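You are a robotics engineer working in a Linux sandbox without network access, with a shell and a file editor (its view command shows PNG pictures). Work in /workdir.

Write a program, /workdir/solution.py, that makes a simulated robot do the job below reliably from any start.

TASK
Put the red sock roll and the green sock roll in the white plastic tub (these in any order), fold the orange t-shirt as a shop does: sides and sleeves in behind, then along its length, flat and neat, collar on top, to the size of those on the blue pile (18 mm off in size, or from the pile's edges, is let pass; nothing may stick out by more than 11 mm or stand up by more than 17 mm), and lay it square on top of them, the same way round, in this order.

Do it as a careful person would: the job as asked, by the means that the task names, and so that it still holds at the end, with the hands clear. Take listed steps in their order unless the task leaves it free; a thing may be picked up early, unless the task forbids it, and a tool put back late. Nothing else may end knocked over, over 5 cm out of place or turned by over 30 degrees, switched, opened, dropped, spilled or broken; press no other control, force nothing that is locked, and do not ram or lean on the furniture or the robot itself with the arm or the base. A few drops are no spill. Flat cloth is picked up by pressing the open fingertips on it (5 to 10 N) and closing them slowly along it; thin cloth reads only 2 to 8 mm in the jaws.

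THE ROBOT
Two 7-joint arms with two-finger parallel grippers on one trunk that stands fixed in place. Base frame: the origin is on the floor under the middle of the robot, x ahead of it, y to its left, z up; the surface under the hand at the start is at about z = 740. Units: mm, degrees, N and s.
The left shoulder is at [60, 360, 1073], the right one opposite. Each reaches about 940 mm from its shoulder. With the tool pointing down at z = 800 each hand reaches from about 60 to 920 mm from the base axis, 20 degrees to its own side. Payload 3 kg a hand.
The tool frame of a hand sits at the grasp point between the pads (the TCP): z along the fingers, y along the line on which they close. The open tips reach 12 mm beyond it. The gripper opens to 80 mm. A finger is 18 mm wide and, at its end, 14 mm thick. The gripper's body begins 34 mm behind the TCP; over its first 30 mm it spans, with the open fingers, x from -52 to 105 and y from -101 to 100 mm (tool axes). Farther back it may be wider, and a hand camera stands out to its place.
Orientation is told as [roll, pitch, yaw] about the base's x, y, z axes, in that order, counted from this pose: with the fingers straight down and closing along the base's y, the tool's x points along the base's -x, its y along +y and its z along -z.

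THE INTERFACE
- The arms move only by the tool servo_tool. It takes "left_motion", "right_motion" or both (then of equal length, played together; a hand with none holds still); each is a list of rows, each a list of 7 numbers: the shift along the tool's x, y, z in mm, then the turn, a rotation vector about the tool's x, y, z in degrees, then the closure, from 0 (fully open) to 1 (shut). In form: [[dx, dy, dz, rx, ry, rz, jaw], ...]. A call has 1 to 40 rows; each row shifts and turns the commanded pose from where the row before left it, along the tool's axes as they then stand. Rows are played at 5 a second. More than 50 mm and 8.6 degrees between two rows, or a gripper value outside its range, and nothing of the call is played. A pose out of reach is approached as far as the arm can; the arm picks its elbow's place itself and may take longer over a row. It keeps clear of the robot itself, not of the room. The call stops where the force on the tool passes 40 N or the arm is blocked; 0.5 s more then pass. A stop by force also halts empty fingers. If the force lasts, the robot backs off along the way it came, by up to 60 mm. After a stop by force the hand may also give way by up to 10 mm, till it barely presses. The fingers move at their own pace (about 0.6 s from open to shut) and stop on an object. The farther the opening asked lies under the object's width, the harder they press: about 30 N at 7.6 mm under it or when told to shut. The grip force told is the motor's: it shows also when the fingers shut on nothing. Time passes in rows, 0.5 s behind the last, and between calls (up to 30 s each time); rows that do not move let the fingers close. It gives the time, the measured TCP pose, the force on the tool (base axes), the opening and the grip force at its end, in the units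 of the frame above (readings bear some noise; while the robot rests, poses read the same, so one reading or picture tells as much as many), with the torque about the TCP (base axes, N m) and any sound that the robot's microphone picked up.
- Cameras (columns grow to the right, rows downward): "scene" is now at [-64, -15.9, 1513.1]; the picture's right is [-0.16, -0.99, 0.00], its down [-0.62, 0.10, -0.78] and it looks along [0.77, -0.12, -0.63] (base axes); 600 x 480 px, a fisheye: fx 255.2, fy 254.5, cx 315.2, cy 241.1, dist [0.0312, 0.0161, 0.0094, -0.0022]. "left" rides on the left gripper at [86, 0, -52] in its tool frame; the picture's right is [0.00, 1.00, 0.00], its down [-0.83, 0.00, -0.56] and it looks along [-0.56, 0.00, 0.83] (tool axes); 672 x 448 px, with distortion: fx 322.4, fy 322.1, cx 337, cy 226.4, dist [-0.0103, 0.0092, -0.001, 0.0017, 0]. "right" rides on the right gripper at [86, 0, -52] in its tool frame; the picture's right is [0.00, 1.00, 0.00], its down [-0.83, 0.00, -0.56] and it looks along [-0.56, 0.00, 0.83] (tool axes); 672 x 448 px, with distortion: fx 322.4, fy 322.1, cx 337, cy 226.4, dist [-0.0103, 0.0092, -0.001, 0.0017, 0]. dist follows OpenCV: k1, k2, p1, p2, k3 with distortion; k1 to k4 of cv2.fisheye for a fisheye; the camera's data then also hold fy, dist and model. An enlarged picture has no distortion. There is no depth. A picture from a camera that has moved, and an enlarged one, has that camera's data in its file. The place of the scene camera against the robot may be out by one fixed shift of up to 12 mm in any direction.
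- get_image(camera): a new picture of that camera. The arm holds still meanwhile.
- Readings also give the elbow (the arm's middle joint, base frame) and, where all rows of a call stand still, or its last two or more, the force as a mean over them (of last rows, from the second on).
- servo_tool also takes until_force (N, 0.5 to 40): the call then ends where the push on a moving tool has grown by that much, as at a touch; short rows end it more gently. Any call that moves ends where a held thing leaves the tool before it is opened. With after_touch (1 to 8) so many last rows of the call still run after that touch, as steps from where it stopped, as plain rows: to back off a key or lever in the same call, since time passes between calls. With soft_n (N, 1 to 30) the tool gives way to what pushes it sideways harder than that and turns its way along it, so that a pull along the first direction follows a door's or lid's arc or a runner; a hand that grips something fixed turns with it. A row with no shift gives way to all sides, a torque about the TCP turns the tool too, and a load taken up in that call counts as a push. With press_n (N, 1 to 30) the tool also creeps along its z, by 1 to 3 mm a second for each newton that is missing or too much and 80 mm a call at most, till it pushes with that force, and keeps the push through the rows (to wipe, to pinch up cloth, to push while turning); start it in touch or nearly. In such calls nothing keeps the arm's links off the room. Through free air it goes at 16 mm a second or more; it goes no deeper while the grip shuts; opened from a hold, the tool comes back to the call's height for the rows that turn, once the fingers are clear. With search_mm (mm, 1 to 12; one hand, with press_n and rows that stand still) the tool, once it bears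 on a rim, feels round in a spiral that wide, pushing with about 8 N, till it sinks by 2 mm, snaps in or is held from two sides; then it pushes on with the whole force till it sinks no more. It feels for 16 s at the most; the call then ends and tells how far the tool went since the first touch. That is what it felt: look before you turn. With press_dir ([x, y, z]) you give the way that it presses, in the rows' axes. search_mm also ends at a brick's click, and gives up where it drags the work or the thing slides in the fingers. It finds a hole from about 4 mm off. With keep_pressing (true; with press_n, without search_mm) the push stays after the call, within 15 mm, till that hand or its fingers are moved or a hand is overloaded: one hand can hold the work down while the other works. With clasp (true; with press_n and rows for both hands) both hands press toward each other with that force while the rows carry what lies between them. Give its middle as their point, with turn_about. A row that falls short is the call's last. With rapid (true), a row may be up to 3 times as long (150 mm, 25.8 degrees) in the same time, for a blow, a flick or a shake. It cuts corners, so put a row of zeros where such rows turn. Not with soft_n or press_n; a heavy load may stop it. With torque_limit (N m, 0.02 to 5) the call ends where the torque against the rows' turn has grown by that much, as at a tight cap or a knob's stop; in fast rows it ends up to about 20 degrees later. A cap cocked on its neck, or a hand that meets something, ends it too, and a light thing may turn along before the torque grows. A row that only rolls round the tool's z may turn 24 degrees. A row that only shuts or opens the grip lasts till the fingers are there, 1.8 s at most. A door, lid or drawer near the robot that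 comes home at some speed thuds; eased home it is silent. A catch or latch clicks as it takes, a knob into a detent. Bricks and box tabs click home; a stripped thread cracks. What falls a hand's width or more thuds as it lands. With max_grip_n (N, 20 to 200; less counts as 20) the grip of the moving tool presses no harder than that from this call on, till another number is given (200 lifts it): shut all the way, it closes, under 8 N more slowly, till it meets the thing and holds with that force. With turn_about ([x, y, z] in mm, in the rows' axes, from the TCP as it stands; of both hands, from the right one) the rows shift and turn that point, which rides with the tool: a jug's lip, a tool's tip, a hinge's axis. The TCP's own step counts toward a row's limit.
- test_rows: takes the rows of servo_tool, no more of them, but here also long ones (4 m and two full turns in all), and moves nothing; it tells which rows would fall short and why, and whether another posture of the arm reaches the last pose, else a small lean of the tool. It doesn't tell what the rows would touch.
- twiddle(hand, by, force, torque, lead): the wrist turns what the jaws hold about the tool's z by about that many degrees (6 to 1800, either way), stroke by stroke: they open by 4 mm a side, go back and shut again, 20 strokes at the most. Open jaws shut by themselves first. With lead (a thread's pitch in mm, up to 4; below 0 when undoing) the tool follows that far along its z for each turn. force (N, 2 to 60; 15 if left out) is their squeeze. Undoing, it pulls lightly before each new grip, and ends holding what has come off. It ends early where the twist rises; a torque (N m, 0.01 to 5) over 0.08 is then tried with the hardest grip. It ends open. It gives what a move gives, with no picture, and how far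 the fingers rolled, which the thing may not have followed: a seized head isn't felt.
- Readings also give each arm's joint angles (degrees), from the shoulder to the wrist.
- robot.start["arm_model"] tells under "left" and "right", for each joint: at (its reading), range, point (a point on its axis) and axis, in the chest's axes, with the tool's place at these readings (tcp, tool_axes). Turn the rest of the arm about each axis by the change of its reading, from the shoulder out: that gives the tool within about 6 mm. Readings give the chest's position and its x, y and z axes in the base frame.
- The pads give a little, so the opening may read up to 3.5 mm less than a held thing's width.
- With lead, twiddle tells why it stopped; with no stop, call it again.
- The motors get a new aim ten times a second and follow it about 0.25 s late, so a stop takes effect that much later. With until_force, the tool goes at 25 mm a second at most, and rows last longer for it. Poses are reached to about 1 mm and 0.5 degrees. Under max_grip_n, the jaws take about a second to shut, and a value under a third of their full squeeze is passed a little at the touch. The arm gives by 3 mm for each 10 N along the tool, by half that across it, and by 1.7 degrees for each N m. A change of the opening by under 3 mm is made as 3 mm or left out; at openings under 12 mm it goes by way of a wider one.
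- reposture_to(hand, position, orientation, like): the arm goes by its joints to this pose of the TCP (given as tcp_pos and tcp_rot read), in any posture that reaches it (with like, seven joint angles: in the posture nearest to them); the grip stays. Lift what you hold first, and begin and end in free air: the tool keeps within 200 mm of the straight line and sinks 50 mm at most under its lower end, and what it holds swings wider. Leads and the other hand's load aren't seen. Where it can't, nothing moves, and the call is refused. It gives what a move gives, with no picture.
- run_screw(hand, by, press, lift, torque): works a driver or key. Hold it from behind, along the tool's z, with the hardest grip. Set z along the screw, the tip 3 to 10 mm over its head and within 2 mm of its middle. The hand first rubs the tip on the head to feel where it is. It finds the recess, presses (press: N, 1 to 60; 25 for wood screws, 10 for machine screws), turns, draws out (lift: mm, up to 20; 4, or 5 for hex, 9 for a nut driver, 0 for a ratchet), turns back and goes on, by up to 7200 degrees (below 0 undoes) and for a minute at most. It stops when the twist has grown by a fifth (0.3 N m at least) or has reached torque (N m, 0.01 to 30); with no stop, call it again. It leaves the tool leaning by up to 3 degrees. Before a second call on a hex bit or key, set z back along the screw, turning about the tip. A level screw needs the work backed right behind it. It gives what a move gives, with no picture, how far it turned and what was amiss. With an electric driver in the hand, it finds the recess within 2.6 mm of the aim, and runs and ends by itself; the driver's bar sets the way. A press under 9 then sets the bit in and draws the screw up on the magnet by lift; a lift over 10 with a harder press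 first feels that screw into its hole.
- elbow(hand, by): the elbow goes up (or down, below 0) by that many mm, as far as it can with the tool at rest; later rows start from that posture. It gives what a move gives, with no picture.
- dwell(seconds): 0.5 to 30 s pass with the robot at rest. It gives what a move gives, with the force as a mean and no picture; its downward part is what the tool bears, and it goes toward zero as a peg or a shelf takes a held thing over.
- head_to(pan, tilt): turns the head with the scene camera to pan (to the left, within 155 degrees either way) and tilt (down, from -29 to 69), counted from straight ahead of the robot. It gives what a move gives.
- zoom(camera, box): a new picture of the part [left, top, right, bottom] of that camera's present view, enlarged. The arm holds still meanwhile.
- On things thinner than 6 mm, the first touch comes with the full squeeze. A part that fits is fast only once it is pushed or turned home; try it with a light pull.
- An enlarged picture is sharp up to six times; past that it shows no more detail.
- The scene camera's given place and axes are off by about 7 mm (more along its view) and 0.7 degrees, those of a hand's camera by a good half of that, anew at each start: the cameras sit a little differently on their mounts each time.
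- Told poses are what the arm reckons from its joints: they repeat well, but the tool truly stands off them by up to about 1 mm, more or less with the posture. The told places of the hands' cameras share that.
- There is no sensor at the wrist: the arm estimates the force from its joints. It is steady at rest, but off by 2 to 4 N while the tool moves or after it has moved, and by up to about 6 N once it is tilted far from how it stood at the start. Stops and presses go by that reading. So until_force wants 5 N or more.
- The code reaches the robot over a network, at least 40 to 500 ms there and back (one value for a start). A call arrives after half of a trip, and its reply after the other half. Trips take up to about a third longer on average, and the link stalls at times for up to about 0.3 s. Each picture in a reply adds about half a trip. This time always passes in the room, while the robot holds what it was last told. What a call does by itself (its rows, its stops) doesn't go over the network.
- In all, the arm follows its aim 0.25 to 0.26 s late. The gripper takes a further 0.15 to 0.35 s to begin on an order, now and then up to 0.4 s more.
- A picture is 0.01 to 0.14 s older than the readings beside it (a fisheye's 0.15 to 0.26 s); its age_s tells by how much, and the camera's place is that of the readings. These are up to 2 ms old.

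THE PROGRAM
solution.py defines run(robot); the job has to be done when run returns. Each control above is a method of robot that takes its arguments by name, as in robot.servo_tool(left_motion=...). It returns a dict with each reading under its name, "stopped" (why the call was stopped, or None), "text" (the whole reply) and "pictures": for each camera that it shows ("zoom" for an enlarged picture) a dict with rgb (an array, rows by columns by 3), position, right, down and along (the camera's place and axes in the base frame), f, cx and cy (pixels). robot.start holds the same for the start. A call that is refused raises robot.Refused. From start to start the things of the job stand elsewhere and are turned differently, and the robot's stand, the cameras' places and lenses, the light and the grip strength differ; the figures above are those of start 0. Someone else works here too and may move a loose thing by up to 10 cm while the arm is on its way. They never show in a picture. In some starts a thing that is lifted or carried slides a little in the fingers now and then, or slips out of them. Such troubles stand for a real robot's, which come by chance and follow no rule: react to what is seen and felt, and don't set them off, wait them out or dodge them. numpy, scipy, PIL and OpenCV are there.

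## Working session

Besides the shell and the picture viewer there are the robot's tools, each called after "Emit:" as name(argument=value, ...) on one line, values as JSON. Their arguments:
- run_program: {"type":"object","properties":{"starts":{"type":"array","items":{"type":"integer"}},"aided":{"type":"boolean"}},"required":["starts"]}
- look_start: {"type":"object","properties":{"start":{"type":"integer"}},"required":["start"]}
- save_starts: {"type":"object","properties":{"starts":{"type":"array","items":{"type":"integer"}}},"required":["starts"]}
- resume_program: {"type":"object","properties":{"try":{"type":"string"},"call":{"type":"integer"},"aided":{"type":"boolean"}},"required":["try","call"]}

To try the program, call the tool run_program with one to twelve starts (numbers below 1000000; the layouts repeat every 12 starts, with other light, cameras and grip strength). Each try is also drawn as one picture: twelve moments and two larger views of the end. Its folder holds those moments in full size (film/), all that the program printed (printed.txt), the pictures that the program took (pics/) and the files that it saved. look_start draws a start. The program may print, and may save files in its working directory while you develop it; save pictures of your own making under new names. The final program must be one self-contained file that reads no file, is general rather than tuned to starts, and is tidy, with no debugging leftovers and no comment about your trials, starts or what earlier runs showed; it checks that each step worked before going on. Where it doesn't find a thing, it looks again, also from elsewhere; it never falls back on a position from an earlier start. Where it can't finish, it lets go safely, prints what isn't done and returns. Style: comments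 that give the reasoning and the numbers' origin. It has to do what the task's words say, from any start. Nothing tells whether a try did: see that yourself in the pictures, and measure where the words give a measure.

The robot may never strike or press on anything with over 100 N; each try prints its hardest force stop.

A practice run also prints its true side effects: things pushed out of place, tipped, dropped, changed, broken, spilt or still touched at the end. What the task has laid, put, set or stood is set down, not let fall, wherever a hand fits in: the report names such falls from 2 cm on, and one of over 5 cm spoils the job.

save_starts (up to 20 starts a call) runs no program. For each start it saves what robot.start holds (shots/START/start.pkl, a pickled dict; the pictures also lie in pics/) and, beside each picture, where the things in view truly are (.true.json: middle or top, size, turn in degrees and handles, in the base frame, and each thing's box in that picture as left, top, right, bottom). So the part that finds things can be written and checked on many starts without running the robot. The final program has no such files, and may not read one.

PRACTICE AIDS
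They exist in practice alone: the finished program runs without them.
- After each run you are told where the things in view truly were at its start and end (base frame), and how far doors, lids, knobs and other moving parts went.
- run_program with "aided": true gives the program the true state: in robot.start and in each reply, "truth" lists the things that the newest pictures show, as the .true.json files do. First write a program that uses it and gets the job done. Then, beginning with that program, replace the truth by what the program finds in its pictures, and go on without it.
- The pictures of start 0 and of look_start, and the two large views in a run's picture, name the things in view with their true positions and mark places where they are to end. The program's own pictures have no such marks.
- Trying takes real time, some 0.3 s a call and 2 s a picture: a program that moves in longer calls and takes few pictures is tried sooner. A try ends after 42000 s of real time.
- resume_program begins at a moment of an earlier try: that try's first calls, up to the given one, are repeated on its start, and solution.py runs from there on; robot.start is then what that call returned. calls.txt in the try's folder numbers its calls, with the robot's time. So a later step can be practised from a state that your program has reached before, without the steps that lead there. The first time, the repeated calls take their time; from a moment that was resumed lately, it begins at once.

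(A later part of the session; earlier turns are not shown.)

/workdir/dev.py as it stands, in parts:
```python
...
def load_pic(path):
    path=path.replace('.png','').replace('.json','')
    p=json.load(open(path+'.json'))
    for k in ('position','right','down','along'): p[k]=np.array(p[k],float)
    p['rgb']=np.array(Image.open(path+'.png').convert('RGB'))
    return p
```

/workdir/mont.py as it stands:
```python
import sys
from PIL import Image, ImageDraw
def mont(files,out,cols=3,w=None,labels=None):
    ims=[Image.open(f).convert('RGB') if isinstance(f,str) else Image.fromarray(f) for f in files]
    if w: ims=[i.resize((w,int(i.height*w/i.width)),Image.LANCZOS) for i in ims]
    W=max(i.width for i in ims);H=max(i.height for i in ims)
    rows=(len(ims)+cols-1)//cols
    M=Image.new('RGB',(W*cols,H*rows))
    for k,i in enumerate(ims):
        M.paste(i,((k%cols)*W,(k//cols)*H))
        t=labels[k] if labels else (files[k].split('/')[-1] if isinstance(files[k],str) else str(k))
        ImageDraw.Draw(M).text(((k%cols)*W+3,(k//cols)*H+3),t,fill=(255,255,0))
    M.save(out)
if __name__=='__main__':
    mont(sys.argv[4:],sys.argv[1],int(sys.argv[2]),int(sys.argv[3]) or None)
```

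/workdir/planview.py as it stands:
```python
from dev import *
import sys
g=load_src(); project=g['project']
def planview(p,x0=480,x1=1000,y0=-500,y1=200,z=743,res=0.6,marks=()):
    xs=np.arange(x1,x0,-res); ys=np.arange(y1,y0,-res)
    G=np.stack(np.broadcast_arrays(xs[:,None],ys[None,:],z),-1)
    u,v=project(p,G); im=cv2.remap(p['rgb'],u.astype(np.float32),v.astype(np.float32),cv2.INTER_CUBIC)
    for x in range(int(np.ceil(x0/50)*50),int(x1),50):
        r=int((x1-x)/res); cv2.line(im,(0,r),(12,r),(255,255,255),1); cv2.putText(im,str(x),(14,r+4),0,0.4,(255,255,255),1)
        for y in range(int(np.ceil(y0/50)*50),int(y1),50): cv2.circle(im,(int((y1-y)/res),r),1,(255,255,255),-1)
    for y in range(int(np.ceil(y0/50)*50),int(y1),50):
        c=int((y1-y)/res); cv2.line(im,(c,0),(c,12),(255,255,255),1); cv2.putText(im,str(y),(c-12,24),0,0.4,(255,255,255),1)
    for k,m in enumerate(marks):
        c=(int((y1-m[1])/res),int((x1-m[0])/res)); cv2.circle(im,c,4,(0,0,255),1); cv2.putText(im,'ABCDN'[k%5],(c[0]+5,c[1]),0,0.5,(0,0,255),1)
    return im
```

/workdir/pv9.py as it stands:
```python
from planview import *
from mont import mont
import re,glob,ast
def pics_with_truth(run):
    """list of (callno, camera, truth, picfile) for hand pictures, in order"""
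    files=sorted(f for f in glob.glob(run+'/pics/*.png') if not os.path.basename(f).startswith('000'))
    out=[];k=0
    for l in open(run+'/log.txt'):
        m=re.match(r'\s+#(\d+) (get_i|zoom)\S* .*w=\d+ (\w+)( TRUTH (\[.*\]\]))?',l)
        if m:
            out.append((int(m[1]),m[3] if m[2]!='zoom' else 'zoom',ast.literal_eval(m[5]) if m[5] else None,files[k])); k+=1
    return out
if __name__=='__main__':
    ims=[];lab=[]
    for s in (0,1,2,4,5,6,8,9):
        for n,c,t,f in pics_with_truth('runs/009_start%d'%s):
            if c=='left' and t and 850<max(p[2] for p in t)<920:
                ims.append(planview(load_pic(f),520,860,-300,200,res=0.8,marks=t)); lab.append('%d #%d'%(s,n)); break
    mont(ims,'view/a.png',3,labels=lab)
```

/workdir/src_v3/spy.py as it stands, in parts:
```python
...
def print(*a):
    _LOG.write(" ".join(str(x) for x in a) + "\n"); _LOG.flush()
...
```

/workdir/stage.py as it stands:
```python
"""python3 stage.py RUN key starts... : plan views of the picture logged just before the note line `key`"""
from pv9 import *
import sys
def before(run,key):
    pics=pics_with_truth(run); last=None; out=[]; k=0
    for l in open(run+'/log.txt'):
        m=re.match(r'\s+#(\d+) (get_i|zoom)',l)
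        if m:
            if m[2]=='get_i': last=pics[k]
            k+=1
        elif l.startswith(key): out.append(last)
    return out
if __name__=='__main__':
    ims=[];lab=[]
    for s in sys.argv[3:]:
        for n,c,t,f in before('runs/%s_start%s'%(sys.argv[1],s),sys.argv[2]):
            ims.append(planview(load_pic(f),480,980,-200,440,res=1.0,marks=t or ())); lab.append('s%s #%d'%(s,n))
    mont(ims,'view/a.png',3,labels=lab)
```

View /workdir/runs/011_start2/pics/151_zoom.png

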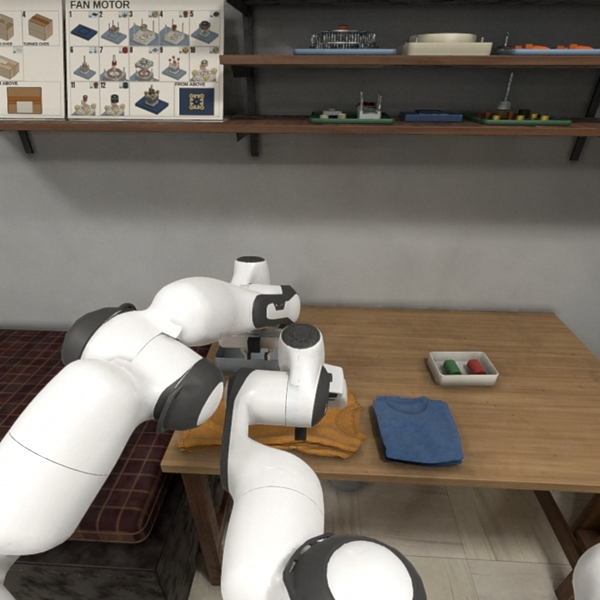

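```bash
cd /workdir; tail -12 runs/011_start7/log.txt | cut -c1-200 | sed 's/TRUTH.*//'; for n in 8 10; do echo "== $n"; awk '/^basket/{f=1} f' runs/011_start$n/log.txt | cut -c1-215 | sed 's/servo t=[^ ]* w=[0-9]*//; s/get_i t=[^ ]* w=[0-9]*//' | head -60; done
```

```text
  #97 servo t=237.0(+3.7) w=4995 11r  L[ 671  113 1115][ 0 10  0] w80.0 F[1 0 1] R[ 502 -538 1043][0 0 0] w80.0 F[ 1  1 -2] 
  #98 get_i t=237.0(+0.0) w=4997 left 
  #99 zoom t=237.0(+0.0) w=4999 scene 
near fold [[ 644.9 -121.7] 85.4 m1.1] [-104.6  -85. ] [177.7 162.1] 0.083
  #100 servo t=242.4(+5.4) w=5060 17r  L[817 351 766][ 12   0 -97] w40.2 F[1 0 0] R[765 -87 758][ 0  0 83] w39.8 F[ 0 -2  0] 
  #101 servo t=249.5(+7.1) w=5351 8r press_n L[821 350 757][ 12   0 -97] w0.0 F[-1  1  8] R[765 -86 754][ 0  0 82] w4.3 F[ 0 -1  7] 
  #102 servo t=251.1(+1.6) w=5411 2r  L[817 350 764][ 12   0 -98] w46.0 F[0 1 0] 
  #103 servo t=254.0(+2.9) w=5493 10r press_n L[819 349 758][ 12   0 -97] w0.0 F[1 0 2] 
  #104 servo t=255.7(+1.7) w=5543 2r  L[818 351 767][ 12   0 -98] w58.1 F[1 0 1] 
  #105 servo t=259.4(+3.7) w=5649 10r press_n L[820 350 757][ 12   0 -98] w0.0 F[-1  0  7] 
TROUBLE a pinch caught no cloth
  #106 zoom t=259.4(+0.0) w=5656 scene 
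== 8
basket [1049.5  412.5] 0.0 lane 134.0
  #64  10r  R[ 671 -120 1116][ 0 10  0] w80.0 F[0 1 0] 
  #65  right TRUTH [[698, 47, 742], [715, 174, 763], [670, 0, 750], [790, 66, 741], [651, 119, 753]] top 804 open 0.23
  #66  10r  L[ 672  139 1114][ 0 10  0] w79.7 F[-2  0 -1] R[ 502 -542 1043][0 0 0] w80.0 F[ 1  1 -1] 
  #67  left TRUTH [[698, 47, 742], [715, 174, 763], [670, 0, 750], [790, 66, 741], [651, 119, 753]] top 804 open 0.23
  #68  18r  R[664  18 759][ 0  0 88] w45.0 F[-1  2  0] 
  #69  8r press_n R[665  18 755][ 0  0 88] w4.0 F[1 0 9] 
  #70  36r  L[ 499  539 1042][0 0 0] w79.7 F[-1  0 -1] R[ 600 -209 1007][ 0  0 55] w4.0 F[1 0 0] 
  #71  10r  L[ 672  149 1113][ 0 10  0] w79.7 F[-2  1 -2] 
  #72  left TRUTH [[629, 68, 749], [633, -65, 748], [589, -225, 1003], [739, 47, 741], [662, -160, 756]] top 1014 open 0.23
  #73  20r  L[754  49 760][   0    0 -130] w45.9 F[-1  0 -1] 
  #74  8r press_n L[755  48 754][   0    0 -130] w5.9 F[-3  1  7] 
  #75  11r  L[ 719  244 1169][  0   0 -85] w5.6 F[-1  0 -4] R[ 721 -167 1172][ 0  0 85] w4.0 F[ 0  1 -1] 
  #76  12r until_force L[ 720  300 1171][  0   0 -85] w5.6 F[-1 -4 -4] R[ 720 -219 1172][ 0  0 85] w4.0 F[ 0  3 -1] 
  #77  23r  L[859 289 829][  3   0 -85] w5.6 F[-1  0 -2] R[ 830 -160  872][-1 -1 85] w47.7 F[-1  1 -1] 
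  #78  11r  R[ 671  -29 1113][ 0 10  0] w79.7 F[0 0 0] 
  #79  right TRUTH [[537, 282, 742], [515, -71, 749], [853, -187, 745], [860, 279, 815], [801, 69, 742]] top 835 open 0.75
sleeve [[1034.4 -293.8] 79.8 m6.7] [[810.5 726.4] 243.3 m6.0]
  #80  39r  L[ 600  252 1011][  0   0 -55] w5.6 F[-1 -1 -3] R[ 499 -540 1042][0 0 0] w79.7 F[0 1 0] 
  #81  10r  R[ 671 -110 1114][ 0 10  0] w79.7 F[0 0 0] 
  #82  right TRUTH [[664, 215, 743], [641, 37, 741], [760, 15, 750], [604, 244, 996], [637, 208, 763]] top 1018 open 0.27
  #83  16r  R[614 -33 761][ 0  0 95] w46.2 F[1 0 1] 
  #84  8r press_n R[614 -32 755][ 0  0 95] w6.5 F[0 0 8] 
  #85  11r  L[ 720  241 1172][  0   0 -84] w5.6 F[-2  0 -3] R[ 720 -161 1168][ 0  0 85] w6.2 F[ 1  0 -1] 
  #86  12r until_force L[ 720  297 1173][  0   0 -85] w5.6 F[-1 -9 -3] R[ 720 -216 1171][ 0  0 85] w6.2 F[ 0  9 -1] 
  #87  23r  L[860 294 827][  3   0 -85] w5.6 F[ 0  0 -3] R[ 831 -166  872][-1  0 84] w47.7 F[ 1  0 -2] 
  #88  11r  R[ 671  -31 1115][ 0 10  0] w79.7 F[-1  0  0] 
  #89  right TRUTH [[659, 57, 742], [845, -120, 743], [706, -143, 741], [861, 283, 811], [719, 134, 742]] top 834 open 0.40
sleeve [[667.9  11.9] -6.8 m5.5] [[711.8 150.9] -23.5 m4.6]
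  #90  39r  L[ 600  250 1013][  0   0 -55] w5.3 F[-1 -2 -3] R[ 501 -540 1041][0 0 0] w79.7 F[ 1  0 -1] 
  #91  10r  R[ 673 -110 1115][ 0 10  0] w79.7 F[ 0  0 -1] 
  #92  right TRUTH [[587, 187, 752], [714, -23, 743], [680, 32, 741], [604, 241, 996], [645, 228, 762]] top 1019 open 0.22
  #93  18r  R[705 -12 759][  0   0 115] w45.6 F[0 0 1] 
  #94  8r press_n R[705 -12 754][  0   0 115] w3.4 F[-1  1  7] 
  #95  10r  L[ 722  242 1171][  0   0 -85] w5.3 F[-2 -1 -3] R[ 723 -162 1167][ 0  0 85] w3.1 F[1 2 0] 
  #96  12r until_force L[ 720  299 1172][  0   0 -85] w5.3 F[-2 -2 -4] R[ 720 -219 1172][ 0  0 85] w3.1 F[ 0  1 -1] 
  #97  23r  L[860 291 828][  3   0 -85] w5.3 F[-1  0 -3] R[ 831 -160  873][-1  0 85] w48.0 F[ 1  0 -1] 
  #98  11r  R[ 673  -30 1116][ 0 10  0] w80.0 F[-1  0  0] 
  #99  right TRUTH [[663, 40, 746], [822, -178, 742], [568, -66, 746], [862, 280, 811], [651, 210, 744]] top 835 open 0.57
sleeve [[ 581.  -111.4] 17.6 m4.6] [[639.1 220.7] -37.6 m1.3]
  #100  15r  L[ 500  541 1040][0 0 0] w80.0 F[ 0  0 -3] 
  #101  11r  R[586 -62 761][ 0  0 42] w45.9 F[1 1 1] 
  #102  8r press_n R[588 -62 754][ 0  0 42] w3.7 F[ 1 -1  8] 
TROUBLE the shirt could not be opened out
  #103 zoom t=246.1(+0.0) w=6117 scene TRUTH [[664, 39, 748], [822, -178, 742], [574, -72, 747], [875, 308, 764], [645, 204, 743]] top 780 open 0.59
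== 10
basket [1050.4  448.1] 0.3350592255592346 lane 134.0
  #110  10r  R[ 673 -120 1116][ 0 10  0] w80.0 F[-1 -1  1] 
  #111  right TRUTH [[730, 49, 748], [719, 179, 760], [662, 12, 747], [770, 44, 741], [643, 106, 749]] top 800 open 0.24
  #112  10r  L[ 673  142 1114][ 0 10  0] w80.0 F[ 2  1 -1] R[ 501 -540 1043][0 0 0] w80.0 F[ 0 -1  0] 
  #113  left TRUTH [[730, 49, 748], [719, 179, 760], [662, 12, 747], [770, 44, 741], [643, 106, 749]] top 800 open 0.24
  #114  18r  R[659  26 762][ 0  0 87] w45.2 F[0 1 0] 
  #115  8r press_n R[660  27 753][ 0  0 87] w3.5 F[-2  2  9] 
  #116  36r  L[ 500  540 1043][0 0 0] w80.0 F[2 0 1] R[ 600 -210 1009][ 0  0 55] w3.5 F[0 0 0] 
  #117  10r  L[ 672  150 1116][ 0 10  0] w80.0 F[1 1 1] 
  #118  left TRUTH [[625, 90, 743], [650, -43, 756], [593, -223, 1001], [749, 32, 741], [629, -154, 765]] top 1016 open 0.25
  #119  20r  L[749  31 760][   0    0 -128] w44.9 F[ 1  1 -1] 
  #120  8r press_n L[750  30 756][   0    0 -128] w5.1 F[-1  3  7] 
  #121  11r  L[ 717  238 1168][  0   0 -85] w5.1 F[ 2  0 -1] R[ 720 -159 1171][ 0  0 85] w3.5 F[1 1 1] 
  #122  13r until_force L[ 720  299 1171][  0   0 -85] w5.1 F[-1 -3  1] R[ 720 -220 1173][ 0  0 85] w3.5 F[0 2 0] 
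  #123  23r  L[860 289 828][  3   0 -85] w5.1 F[-1 -1  1] R[ 830 -159  873][-1 -1 85] w48.0 F[0 3 0] 
  #124  11r  R[ 672  -29 1115][ 0 10  0] w77.6 F[1 1 0] 
  #125  right TRUTH [[554, 285, 743], [532, -61, 752], [841, -180, 742], [861, 293, 818], [793, 70, 743]] top 835 open 0.71
sleeve [[556.2 -17.4] 23.3 m3.9] [[567.1 227.1] -29.2 m4.5]
  #126  39r  L[ 600  250 1012][  0   0 -55] w4.7 F[ 1 -2 -1] R[ 502 -541 1040][0 0 0] w77.6 F[ 0 -1  1] 
  #127  10r  R[ 673 -110 1116][ 0 10  0] w77.6 F[4 0 0] 
  #128  right TRUTH [[645, 204, 745], [571, 54, 741], [643, -3, 741], [598, 252, 1001], [661, 195, 766]] top 1016 open 0.21
  #129  16r  R[655  -2 761][ 0  0 98] w45.6 F[-2  0  2] 
  #130  8r press_n R[656  -2 755][ 0  0 98] w5.9 F[ 0 -1  8] 
  #131  11r  L[ 720  232 1172][  0   0 -85] w4.7 F[ 2 -2  0] R[ 721 -152 1168][ 0  0 85] w5.5 F[1 0 0] 
  #132  14r until_force L[ 719  290 1173][  0   0 -86] w4.7 F[ 1 -8 -1] R[ 719 -210 1172][ 0  0 85] w5.5 F[-1  9  1] stopped in row 14 (left hand): the force on the tool changed by as much 
  #133  12r  L[ 497  543 1043][0 0 1] w79.6 F[ 0 -1  0] 
  #134  25r  L[ 500  540 1042][0 0 0] w79.6 F[ 0  0 -1] R[ 600 -211 1011][ 0  0 55] w5.5 F[-1  0  0] 
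  #135  10r  L[ 671  150 1114][ 0 10  0] w79.6 F[ 1 -2  0] 
  #136  left TRUTH [[695, -140, 742], [549, -222, 894], [601, -211, 996], [737, 9, 748], [656, -220, 826]] top 1026 open 0.20
  #137  21r  L[731   6 760][   0    0 -134] w45.6 F[ 0 -1  0] 
  #138  8r press_n L[732   6 754][   0    0 -134] w4.3 F[0 0 7] 
  #139  11r  L[ 716  231 1167][  0   0 -85] w3.9 F[ 0 -1  0] R[ 721 -152 1172][ 0  0 85] w5.5 F[1 0 1] 
  #140  14r until_force L[ 720  297 1173][  0   0 -85] w3.9 F[ 1 -9 -2] R[ 720 -216 1172][ 0  0 86] w5.5 F[-1  6  1] 
  #141  23r  L[859 295 826][  3   0 -85] w3.9 F[ 0 -1  0] R[ 831 -166  873][-1  0 85] w47.6 F[ 0 -1 -1] 
  #142  11r  R[ 672  -30 1114][ 0 10  0] w77.2 F[ 0 -1  0] 
  #143  right TRUTH [[604, 68, 745], [768, -205, 752], [806, -178, 772], [860, 301, 819], [906, 35, 742]] top 832 open 0.48
sleeve [[ 759.6 -171.8] 55.3 m3.3] [[863.4 203.7] -85.8 m4.2]
  #144  11r  R[689 -66 760][ 0  0 55] w40.6 F[-2 -1  0] 
  #145  8r press_n R[689 -66 753][ 0  0 55] w3.9 F[ 0 -2  8] 
  #146  12r  L[ 619  340 1221][  0   0 -85] w3.9 F[ 0 -1  0] R[ 622  -75 1159][ 0  0 85] w3.5 F[0 1 1] 
  #147  2r until_force L[ 621  346 1223][  0   0 -85] w3.9 F[ 1 -1 -1] R[ 620  -78 1162][ 0  0 85] w3.5 F[1 1 1] 
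  #148  26r  L[878 345 882][  7  -1 -85] w48.4 F[ 2  0 -1] R[829 -79 867][-7 -4 85] w48.4 F[-1  1  3] 
  #149  13r  L[ 673  116 1114][ 0 10  0] w80.0 F[ 1  0 -1] R[ 498 -538 1044][0 0 0] w80.0 F[1 0 0] 
  #150  left TRUTH [[721, 9, 753], [711, -154, 753], [519, 131, 674], [877, 359, 763], [653, 327, 742]] top 772 open 0.74
  #151 zoom t=344.9(+0.0) w=6704 scene TRUTH [[721, 9, 753], [711, -154, 753], [519, 131, 674], [877, 359, 763], [653, 327, 742]] top 772 open 0.74
spread [[982.1 370.1] 112.2 m6.8] [[ 840.5 -135.6] 87.0 m6.4] 111.715 -0.004
TROUBLE the shirt does not lie open
  #152 zoom t=344.9(+0.0) w=6707 scene TRUTH [[721, 9, 753], [711, -154, 753], [519, 131, 674], [877, 359, 763], [653, 327, 742]] top 772 open 0.74
  #153  13r  L[926 445 867][  2 -25   0] w80.0 F[0 0 0] 
  #154  5r  L[925 446 788][  3 -30   0] w80.0 F[1 1 0] 
  #155  20r  L[598 397 790][0 0 8] w80.0 F[1 1 0] 
  #156  8r  L[ 671  415 1116][0 6 0] w80.0 F[2 0 0] 
  #157  left TRUTH [[721, 8, 753], [711, -154, 753], [524, 129, 673], [743, 299, 778], [621, 299, 755]] top 784 open 0.66
  #158  2r  L[ 675  413 1113][ 0 16  0] w80.0 F[1 2 1] 
  #159  left TRUTH [[721, 8, 753], [711, -154, 753], [524, 129, 673], [743, 299, 778], [621, 299, 755]] top 784 open 0.66
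  #160  2r  L[ 671  332 1114][0 6 0] w80.0 F[ 0  0 -1] 
  #161  left TRUTH [[721, 8, 753], [711, -154, 753], [524, 129, 673], [743, 299, 778], [621, 299, 755]] top 784 open 0.66
  #162  2r  L[ 674  330 1115][ 0 16  0] w80.0 F[1 1 0] 
  #163  left TRUTH [[721, 8, 753], [711, -154, 753], [524, 129, 673], [743, 299, 778], [621, 299, 755]] top 784 open 0.66
  #164  5r  L[ 671  130 1114][0 6 0] w80.0 F[ 1  0 -2] 
```

```bash
cd /workdir; python3 - <<'E'
from pv9 import *
ims=[];lab=[]
for s in range(12):
    for n,c,t,f in pics_with_truth('runs/011_start%d'%s):
        if c=='left' and t and t[2][2]>950:
            ims.append(planview(load_pic(f),520,860,-230,250,res=1.0,marks=t)); lab.append('s%d #%d'%(s,n)); print(s,n,t); break
mont(ims,'view/a.png',4,labels=lab)
E
```

```text
0 82 [[626, 107, 743], [683, -14, 771], [591, -225, 1004], [728, 10, 741], [629, -187, 764]]
1 82 [[653, 117, 743], [665, -32, 767], [589, -225, 1003], [735, 35, 741], [641, -178, 755]]
2 80 [[647, 145, 743], [624, -14, 770], [590, -225, 997], [743, -7, 741], [602, -159, 759]]
3 93 [[652, 142, 742], [660, -16, 767], [589, -226, 1005], [755, 20, 741], [637, -148, 760]]
4 80 [[675, 134, 742], [658, -57, 758], [592, -224, 1000], [761, 13, 741], [623, -162, 759]]
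5 80 [[652, 131, 743], [602, -25, 766], [591, -226, 996], [749, 5, 741], [620, -161, 767]]
6 81 [[666, 109, 742], [680, -45, 769], [589, -221, 998], [696, 5, 741], [663, -106, 805]]
7 77 [[653, 151, 742], [661, -53, 749], [598, -215, 998], [749, 10, 741], [613, -177, 757]]
8 72 [[629, 68, 749], [633, -65, 748], [589, -225, 1003], [739, 47, 741], [662, -160, 756]]
9 82 [[658, 161, 744], [647, -6, 771], [591, -222, 1006], [746, -24, 741], [602, -161, 751]]
10 118 [[625, 90, 743], [650, -43, 756], [593, -223, 1001], [749, 32, 741], [629, -154, 765]]
11 80 [[661, 97, 742], [668, -15, 764], [593, -225, 1002], [744, -2, 741], [620, -160, 766]]
```

View /workdir/view/a.png

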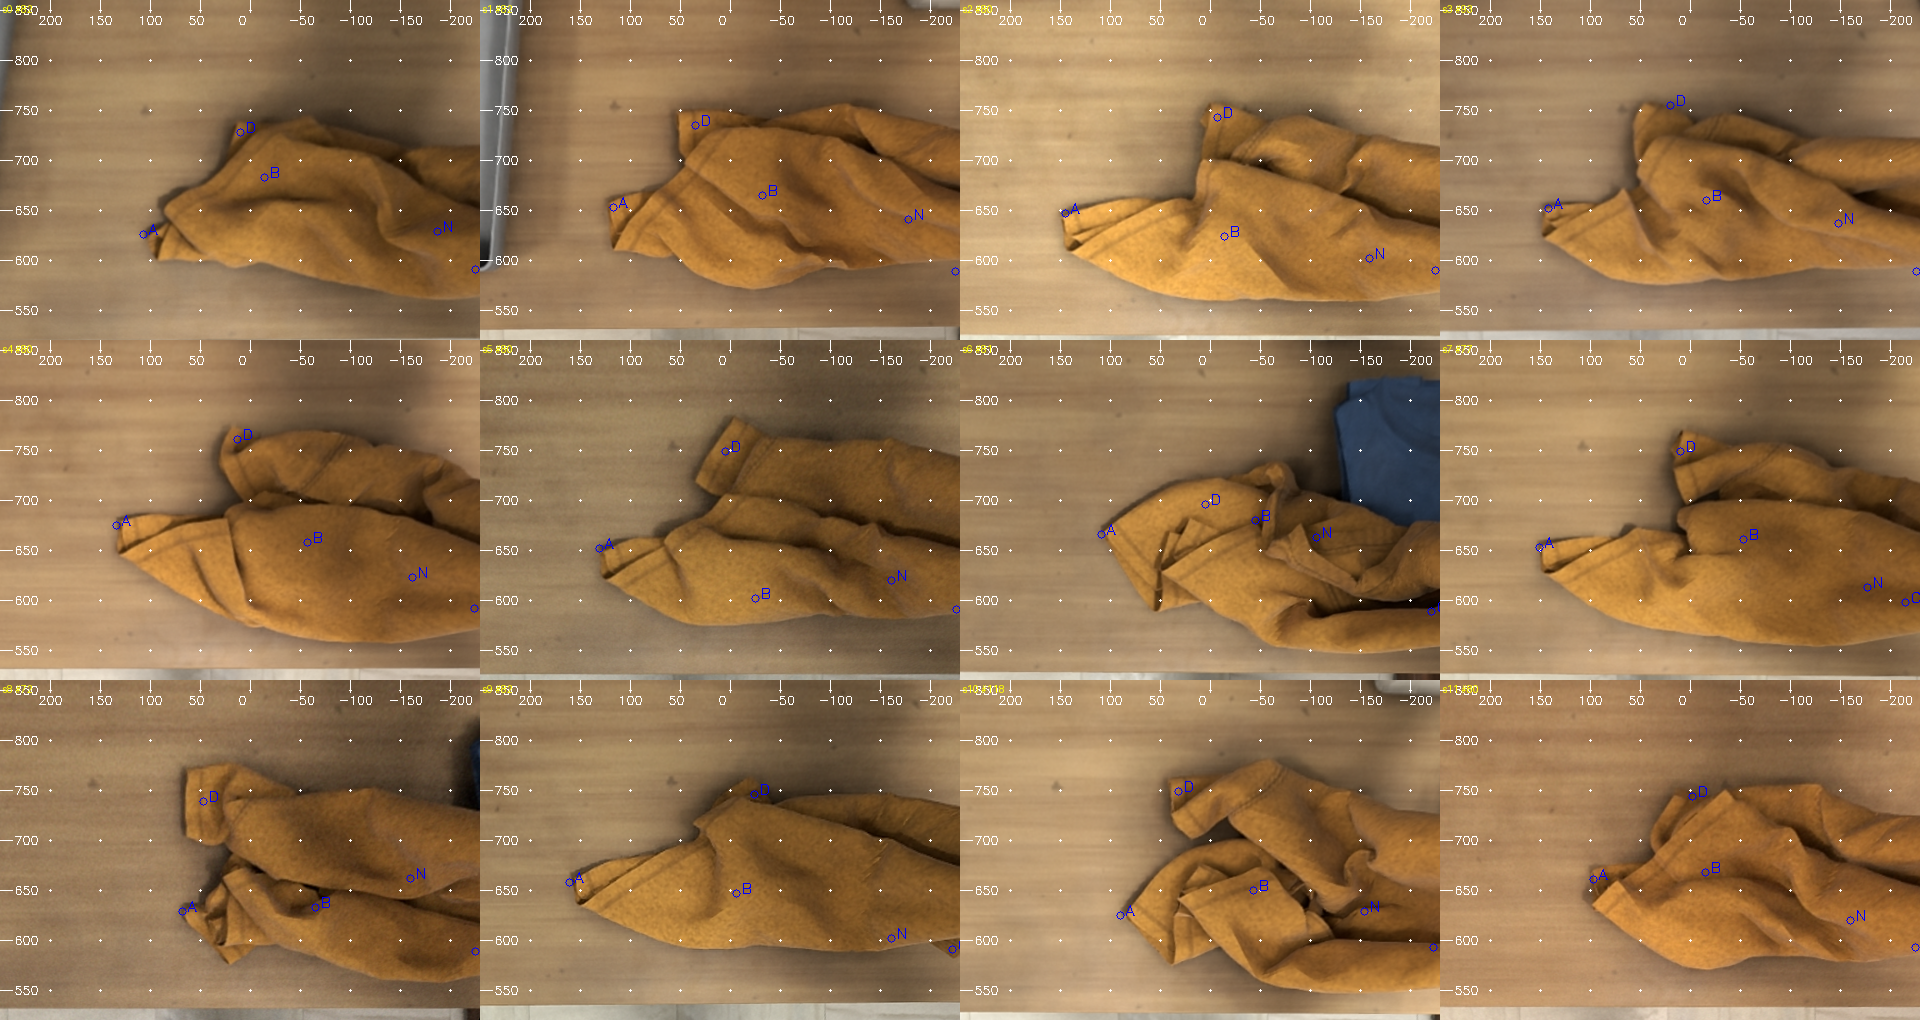

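```bash
cd /workdir; python3 stage.py 011 sleeve 0 6 11 2 8 | cat; for n in 3 10; do echo == $n; awk '/^basket/{exit} {print}' runs/011_start$n/log.txt | sed -n '18,112p' | cut -c1-150 | sed 's/servo t=[^ ]* w=[0-9]*//; s/get_i t=[^ ]* w=[0-9]*//; s/TRUTH.*//' | grep -v "  right $" | head -70; done
```

```text
== 3
  #17  3r  R[ 667 -330 1115][  0 -14   0] w80.1 F[0 0 0] 
  #18  right
  #19  3r  R[ 671 -330 1115][0 6 0] w80.1 F[ 0  0 -1] 
  #20  right
  #21  15r  R[ 591 -175  877][  0  12 118] w80.1 F[1 0 0] 
  #22  right
  #23  2r  R[ 612 -211  816][  0  26 118] w75.9 F[0 2 0] 
  #24  6r until_force R[ 612 -211  765][  0  26 118] w75.9 F[0 0 0] 
  #25  1r  R[ 612 -211  766][  0  26 118] w36.7 F[1 1 0] 
  #26  4r  R[ 612 -212  865][  0  26 118] w33.5 F[ 0  0 -1] 
  #27  8r  R[ 800 -339 1062][   0   26 -178] w33.5 F[-2  1  0] 
  #28  right
  #29  8r  R[ 906 -372  817][   0   26 -173] w33.5 F[ 1 -1  1] 
  #30  6r until_force R[ 907 -374  772][   0   26 -174] w33.8 F[0 0 2] 
  #31  1r  R[ 907 -374  772][   0   26 -174] w59.5 F[0 1 3] 
  #32  4r  R[ 907 -374  865][   0   26 -174] w59.8 F[0 0 0] 
  #33  5r  R[ 801 -340 1061][   0   25 -178] w79.8 F[0 0 2] 
  #34  right
  #35  23r  R[ 672 -328 1114][0 6 0] w79.8 F[ 1  0 -1] 
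  #36  right
  #37  11r  R[ 741 -174  878][ 0 12 90] w79.8 F[0 0 0] 
  #38  right
  #39  2r  R[ 741 -216  815][ 0 26 90] w75.7 F[1 0 0] 
  #40  5r until_force R[ 741 -216  766][ 0 26 90] w75.7 F[2 1 0] 
  #41  1r  R[ 741 -216  766][ 0 26 90] w0.0 F[0 0 0] 
  #42  4r  R[ 740 -217  866][ 0 26 90] w0.0 F[0 2 0] 
  #43  12r  R[ 800 -340 1060][   0   25 -178] w79.8 F[0 0 0] 
  #44  right
  #45  23r  R[ 672 -226 1116][0 6 0] w79.8 F[ 1 -1 -1] 
  #46  right
  #47  12r  R[ 780 -214  877][ 0 12 93] w79.8 F[1 0 0] 
  #48  right
  #49  2r  R[ 782 -255  816][ 0 24 93] w75.7 F[1 1 0] 
  #50  6r until_force R[ 782 -255  766][ 0 24 93] w75.7 F[0 0 0] 
  #51  1r  R[ 783 -253  766][ 0 24 93] w35.6 F[0 0 0] 
  #52  4r  R[ 783 -254  866][ 0 24 93] w33.3 F[ 1 -1  1] 
  #53  11r  R[ 801 -340 1060][   0   25 -178] w33.3 F[-1  0  0] 
  #54  right
  #55  7r  R[ 899 -305  821][   0   26 -172] w33.3 F[0 0 0] 
  #56  7r until_force R[ 898 -304  771][   0   26 -173] w33.3 F[0 0 2] 
  #57  1r  R[ 898 -305  771][   0   26 -173] w60.1 F[ 0 -1  3] 
  #58  4r  R[ 898 -305  865][   0   26 -173] w60.3 F[ 1 -1  0] 
  #59  5r  R[ 802 -340 1061][   0   25 -178] w80.1 F[0 0 1] 
  #60  right
  #61  2r  L[ 672  292 1115][0 6 0] w80.1 F[ 0  0 -1] 
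  #62  left
  #63  27r  L[701 285 804][0 0 0] w7.0 F[-1 -2  2] R[ 499 -539 1041][0 0 0] w80.1 F[0 1 0] 
  #64  36r  L[660 105 873][0 0 0] w47.6 F[ 0 -1 -1] 
  #65  7r  L[ 670  293 1115][0 6 0] w79.8 F[ 0  0 -2] 
  #66  left 
  #67  7r  L[527 291 867][  0 -18   0] w79.8 F[0 0 0] 
  #68  5r  L[527 292 790][  0 -18   0] w79.8 F[ 0 -1  2] 
  #69  20r  L[820 293 791][  0 -18   1] w79.8 F[ 0 -1  1] stopped in row 18 (left hand): the force on the tool passed its li
  #70  9r  L[ 667  292 1114][  0 -14   0] w79.8 F[1 0 1] 
  #71  left 
  #72  6r  L[802 295 866][  0 -18   1] w79.8 F[0 0 0] 
  #73  5r  L[802 294 790][  0 -18   1] w79.8 F[0 0 1] 
  #74  8r  L[835 294 789][  0 -18   0] w79.8 F[ 1 -2  2] stopped in row 6 (left hand): the force on the tool passed its limi
  #75  9r  L[ 668  292 1114][  0 -14   0] w79.8 F[ 1 -2  0] 
  #76  left 
  #77  7r  L[814 297 866][  0 -18   1] w79.8 F[ 1  0 -1] 
  #78  5r  L[816 296 789][  0 -18   1] w79.8 F[ 1 -1  0] 
  #79  6r  L[875 293 790][  0 -18   0] w79.8 F[-1  0  0] 
  #80  9r  L[ 667  295 1114][  0 -14   0] w79.8 F[ 0 -1  1] 
  #81  left 
  #82  3r  L[ 672  250 1115][ 0 10  0] w79.8 F[ 0  0 -1] 
  #83  left 
== 10
  #17  3r  R[ 667 -330 1114][  0 -14   0] w80.0 F[ 0 -1  0] 
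  #18  right
  #19  3r  R[ 672 -330 1115][0 6 0] w80.0 F[0 0 3] 
  #20  right
  #21  9r  R[674 -90 876][ 0 12 68] w80.0 F[2 0 0] 
  #22  right
  #23  2r  R[ 658 -129  816][ 0 26 68] w76.0 F[ 0 -1 -2] 
  #24  6r until_force R[ 658 -128  765][ 0 26 68] w76.0 F[ 1 -1 -2] 
  #25  1r  R[ 658 -129  766][ 0 26 68] w28.5 F[ 0  0 -1] 
  #26  4r  R[ 658 -129  866][ 0 26 68] w28.1 F[ 0  0 -3] 
  #27  15r  R[ 785 -266 1061][   0   25 -173] w28.1 F[ 1 -1 -2] 
  #28  right
  #29  8r  R[ 886 -213  818][  0  26 179] w28.1 F[ 0  0 -1] 
  #30  6r until_force R[ 886 -212  771][  0  26 178] w28.1 F[ 0 -1  1] 
  #31  1r  R[ 887 -212  772][  0  26 178] w59.7 F[ 2 -2  1] 
  #32  4r  R[ 887 -212  865][  0  26 178] w60.1 F[ 1 -2  1] 
  #33  5r  R[ 785 -263 1062][   0   25 -173] w80.0 F[ 1 -2 -1] 
  #34  right
  #35  23r  R[ 671 -330 1114][0 6 0] w80.0 F[-1 -1 -2] 
  #36  right
  #37  10r  R[786 -79 875][-3 10 74] w80.0 F[ 2 -1  0] 
  #38  right
  #39  2r  R[ 777 -118  817][-6 22 73] w76.0 F[0 0 0] 
  #40  6r until_force R[ 776 -118  766][-7 22 73] w76.0 F[ 1  0 -1] 
  #41  1r  R[ 776 -119  767][-7 22 73] w28.1 F[ 0 -1 -1] 
  #42  4r  R[ 776 -119  866][-7 22 73] w28.1 F[ 2  0 -1] 
  #43  14r  R[ 785 -262 1060][   0   25 -172] w28.1 F[ 1  0 -1] 
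  #44  right
  #45  7r  R[ 884 -280  819][  0  26 178] w28.1 F[-1  0 -1] 
  #46  6r until_force R[ 883 -278  773][  0  26 177] w28.1 F[0 0 3] 
  #47  1r  R[ 882 -278  772][  0  26 177] w60.1 F[-1  0  1] 
  #48  4r  R[ 882 -279  866][  0  26 177] w60.1 F[ 2 -1  0] 
  #49  5r  R[ 784 -263 1060][   0   25 -172] w80.0 F[1 0 2] 
  #50  right
  #51  2r  L[ 672  414 1115][0 6 0] w80.0 F[ 2 -1 -1] 
  #52  left
  #53  27r  L[711 410 804][0 0 8] w5.1 F[ 0 -2  2] R[ 499 -540 1042][0 0 0] w80.0 F[-1  0 -1] 
  #54  36r  L[659 205 872][0 0 0] w48.4 F[ 2 -2  0] 
  #55  7r  L[ 672  411 1116][0 6 0] w80.0 F[ 2 -1 -1] 
  #56  left 
  #57  6r  L[541 389 867][  0 -18   9] w80.0 F[ 0 -1 -2] 
  #58  5r  L[541 387 789][  0 -18   8] w80.0 F[ 1 -1  2] 
  #59  19r  L[876 416 791][  0 -18   0] w80.0 F[1 0 0] 
  #60  9r  L[ 665  416 1113][  0 -14   0] w80.0 F[ 1 -1 -1] 
  #61  left 
  #62  2r  L[ 665  414 1114][  0 -26   0] w80.0 F[ 2 -1 -1] 
  #63  left 
  #64  2r  L[ 667  330 1115][  0 -14   0] w80.0 F[ 0  0 -1] 
  #65  left 
  #66  2r  L[ 665  331 1114][  0 -26   0] w80.0 F[ 1 -1  2] 
  #67  left 
  #68  5r  L[ 667  130 1114][  0 -14   0] w80.0 F[ 2 -2  0] 
  #69  left 
  #70  2r  L[ 665  131 1114][  0 -26   0] w80.0 F[0 1 0] 
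  #71  left 
  #72  9r  L[ 666  531 1115][  0 -14   0] w80.0 F[1 0 2] 
  #73  left 
  #74  12r  L[925 448 867][  2 -25   0] w80.0 F[ 0 -1  0] 
  #75  5r  L[924 450 788][  3 -30   0] w80.0 F[ 1 -1  1] 
  #76  6r  L[921 413 789][  2 -27  -1] w80.0 F[-1  0  0] 
  #77  10r  L[ 667  416 1113][  0 -14   0] w80.0 F[0 0 0] 
  #78  left 
  #79  2r  L[ 664  413 1114][  0 -26   0] w80.0 F[0 0 0] 
  #80  left 
  #81  2r  L[ 667  330 1114][  0 -14   0] w80.0 F[0 0 0] 
  #82  left 
  #83  2r  L[ 665  330 1114][  0 -26   0] w80.0 F[ 0 -1 -1] 
  #84  left 
  #85  5r  L[ 667  130 1114][  0 -14   0] w80.0 F[0 2 0] 
  #86  left 
```

View /workdir/view/a.png

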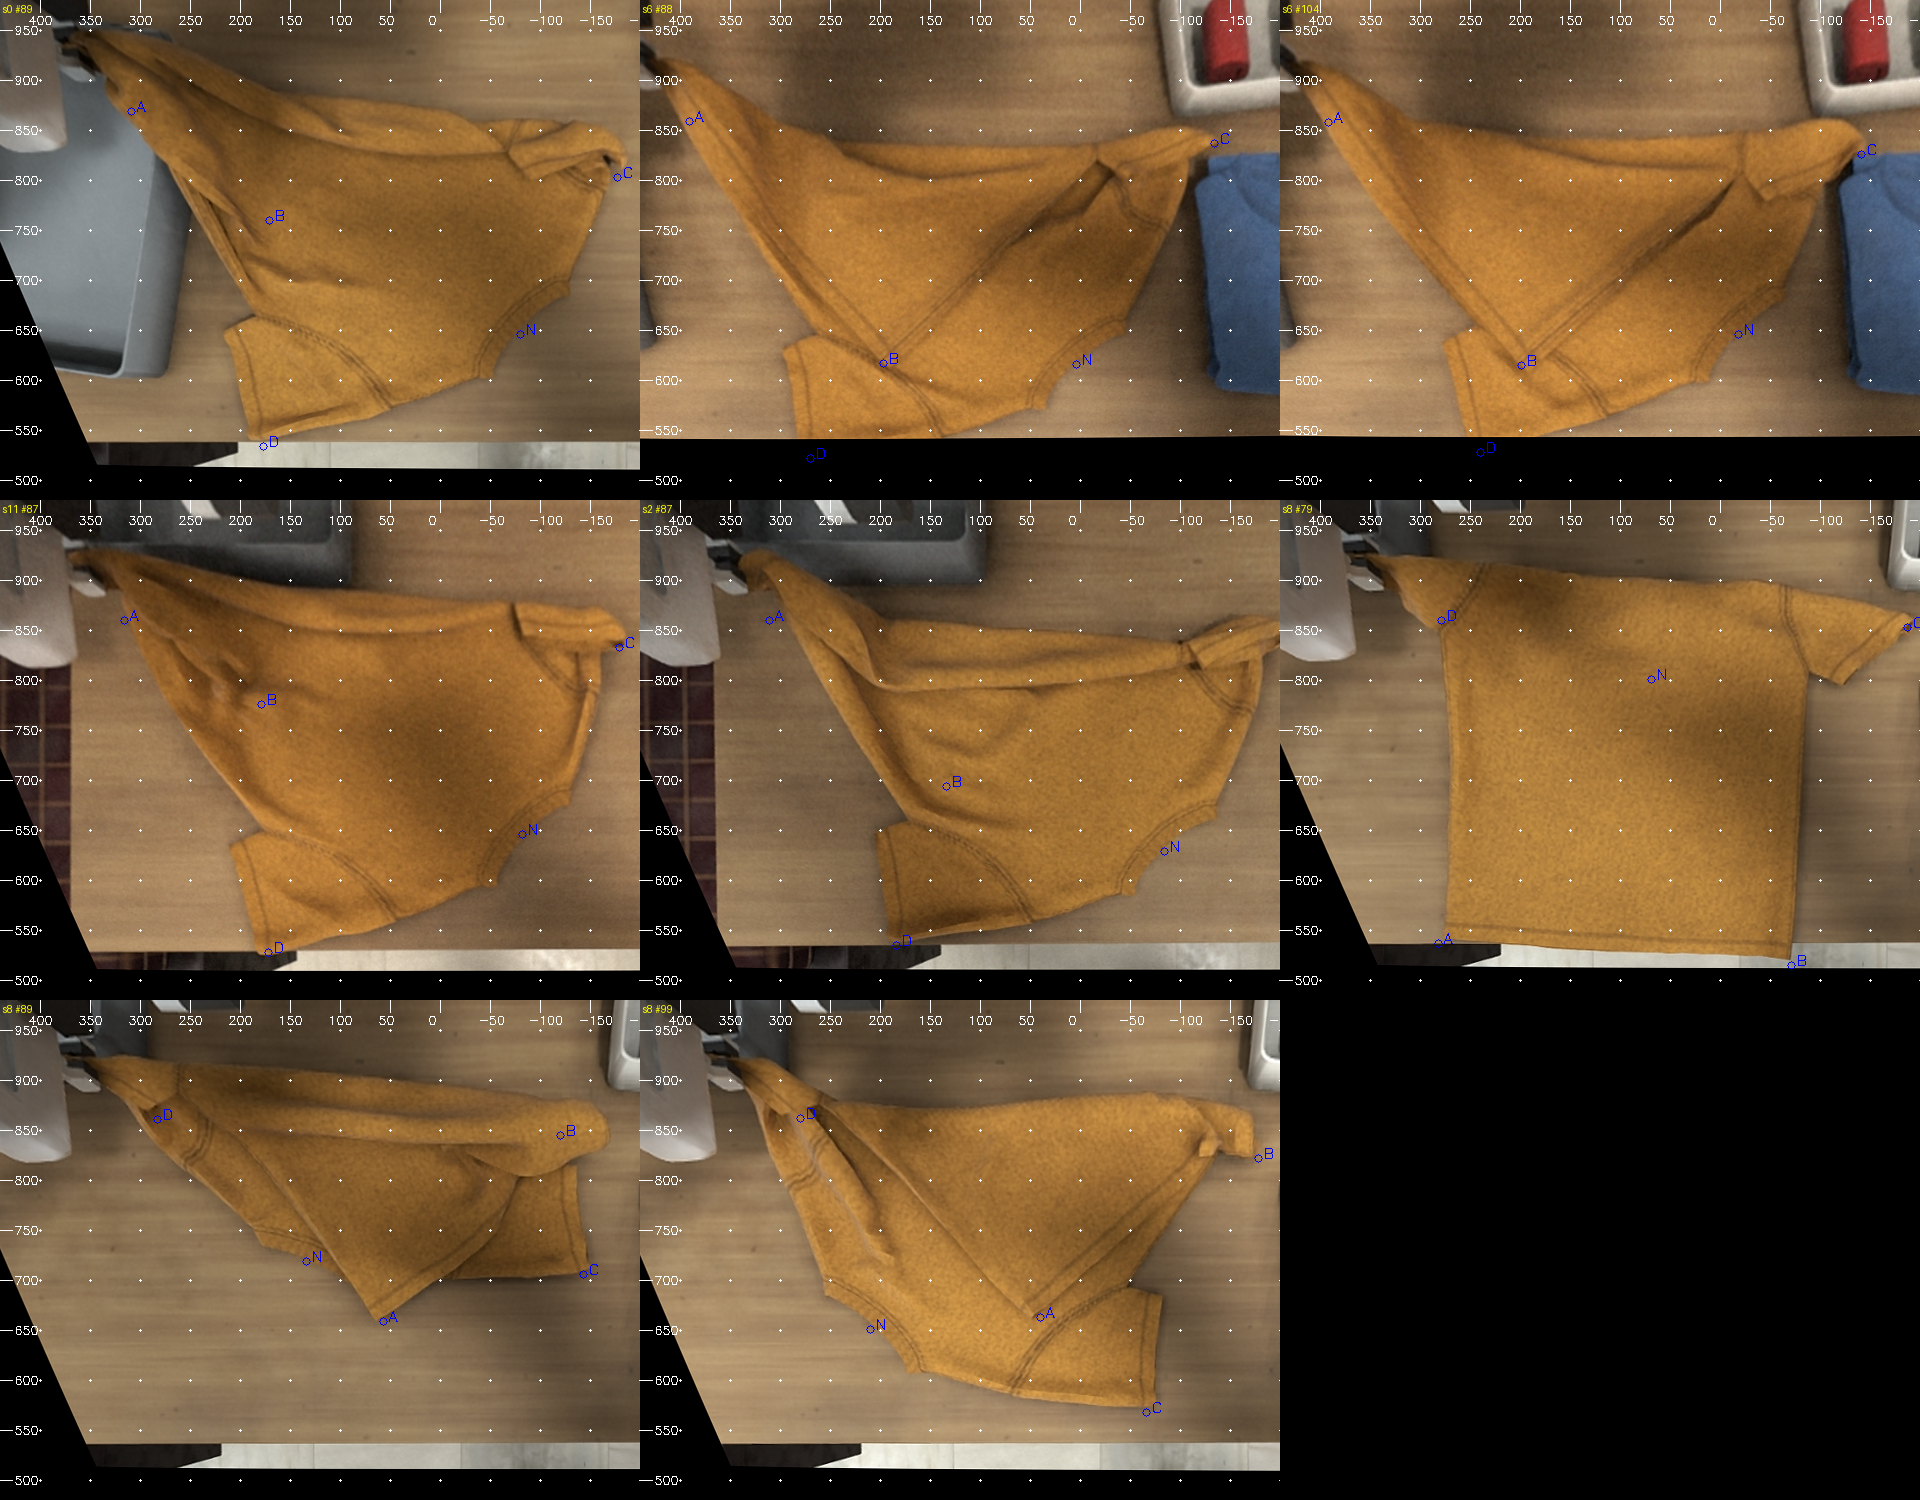

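```bash
cd /workdir; cat dev.py; python3 - <<'E'
from pv9 import *
ims=[];lab=[]
for n,c,t,f in pics_with_truth('runs/011_start10'):
    if n in (61,63,73):
        p=load_pic(f); ims.append(p['rgb']); lab.append(str(n))
        m=g['coloured'](p,'grey'); sh=(g['plan'](p,750.,m)>0.5)&(g['plan'](p,800.,m)>0.5)
        ims.append(np.dstack([(sh[:448,:672]*255).astype(np.uint8)]*3)); lab.append('shared')
mont(ims,'view/a.png',2,labels=lab)
E
```

```text
import json, glob, os, pickle, numpy as np, cv2
from PIL import Image
def load_src(*names):
    g={}
    fs=sorted(glob.glob('/workdir/src/[a-y]_*.py'))
    exec(compile(''.join(open(f).read() for f in fs),'sol','exec'),g)
    return g
def load_pic(path):
    path=path.replace('.png','').replace('.json','')
    p=json.load(open(path+'.json'))
    for k in ('position','right','down','along'): p[k]=np.array(p[k],float)
    p['rgb']=np.array(Image.open(path+'.png').convert('RGB'))
    return p
```

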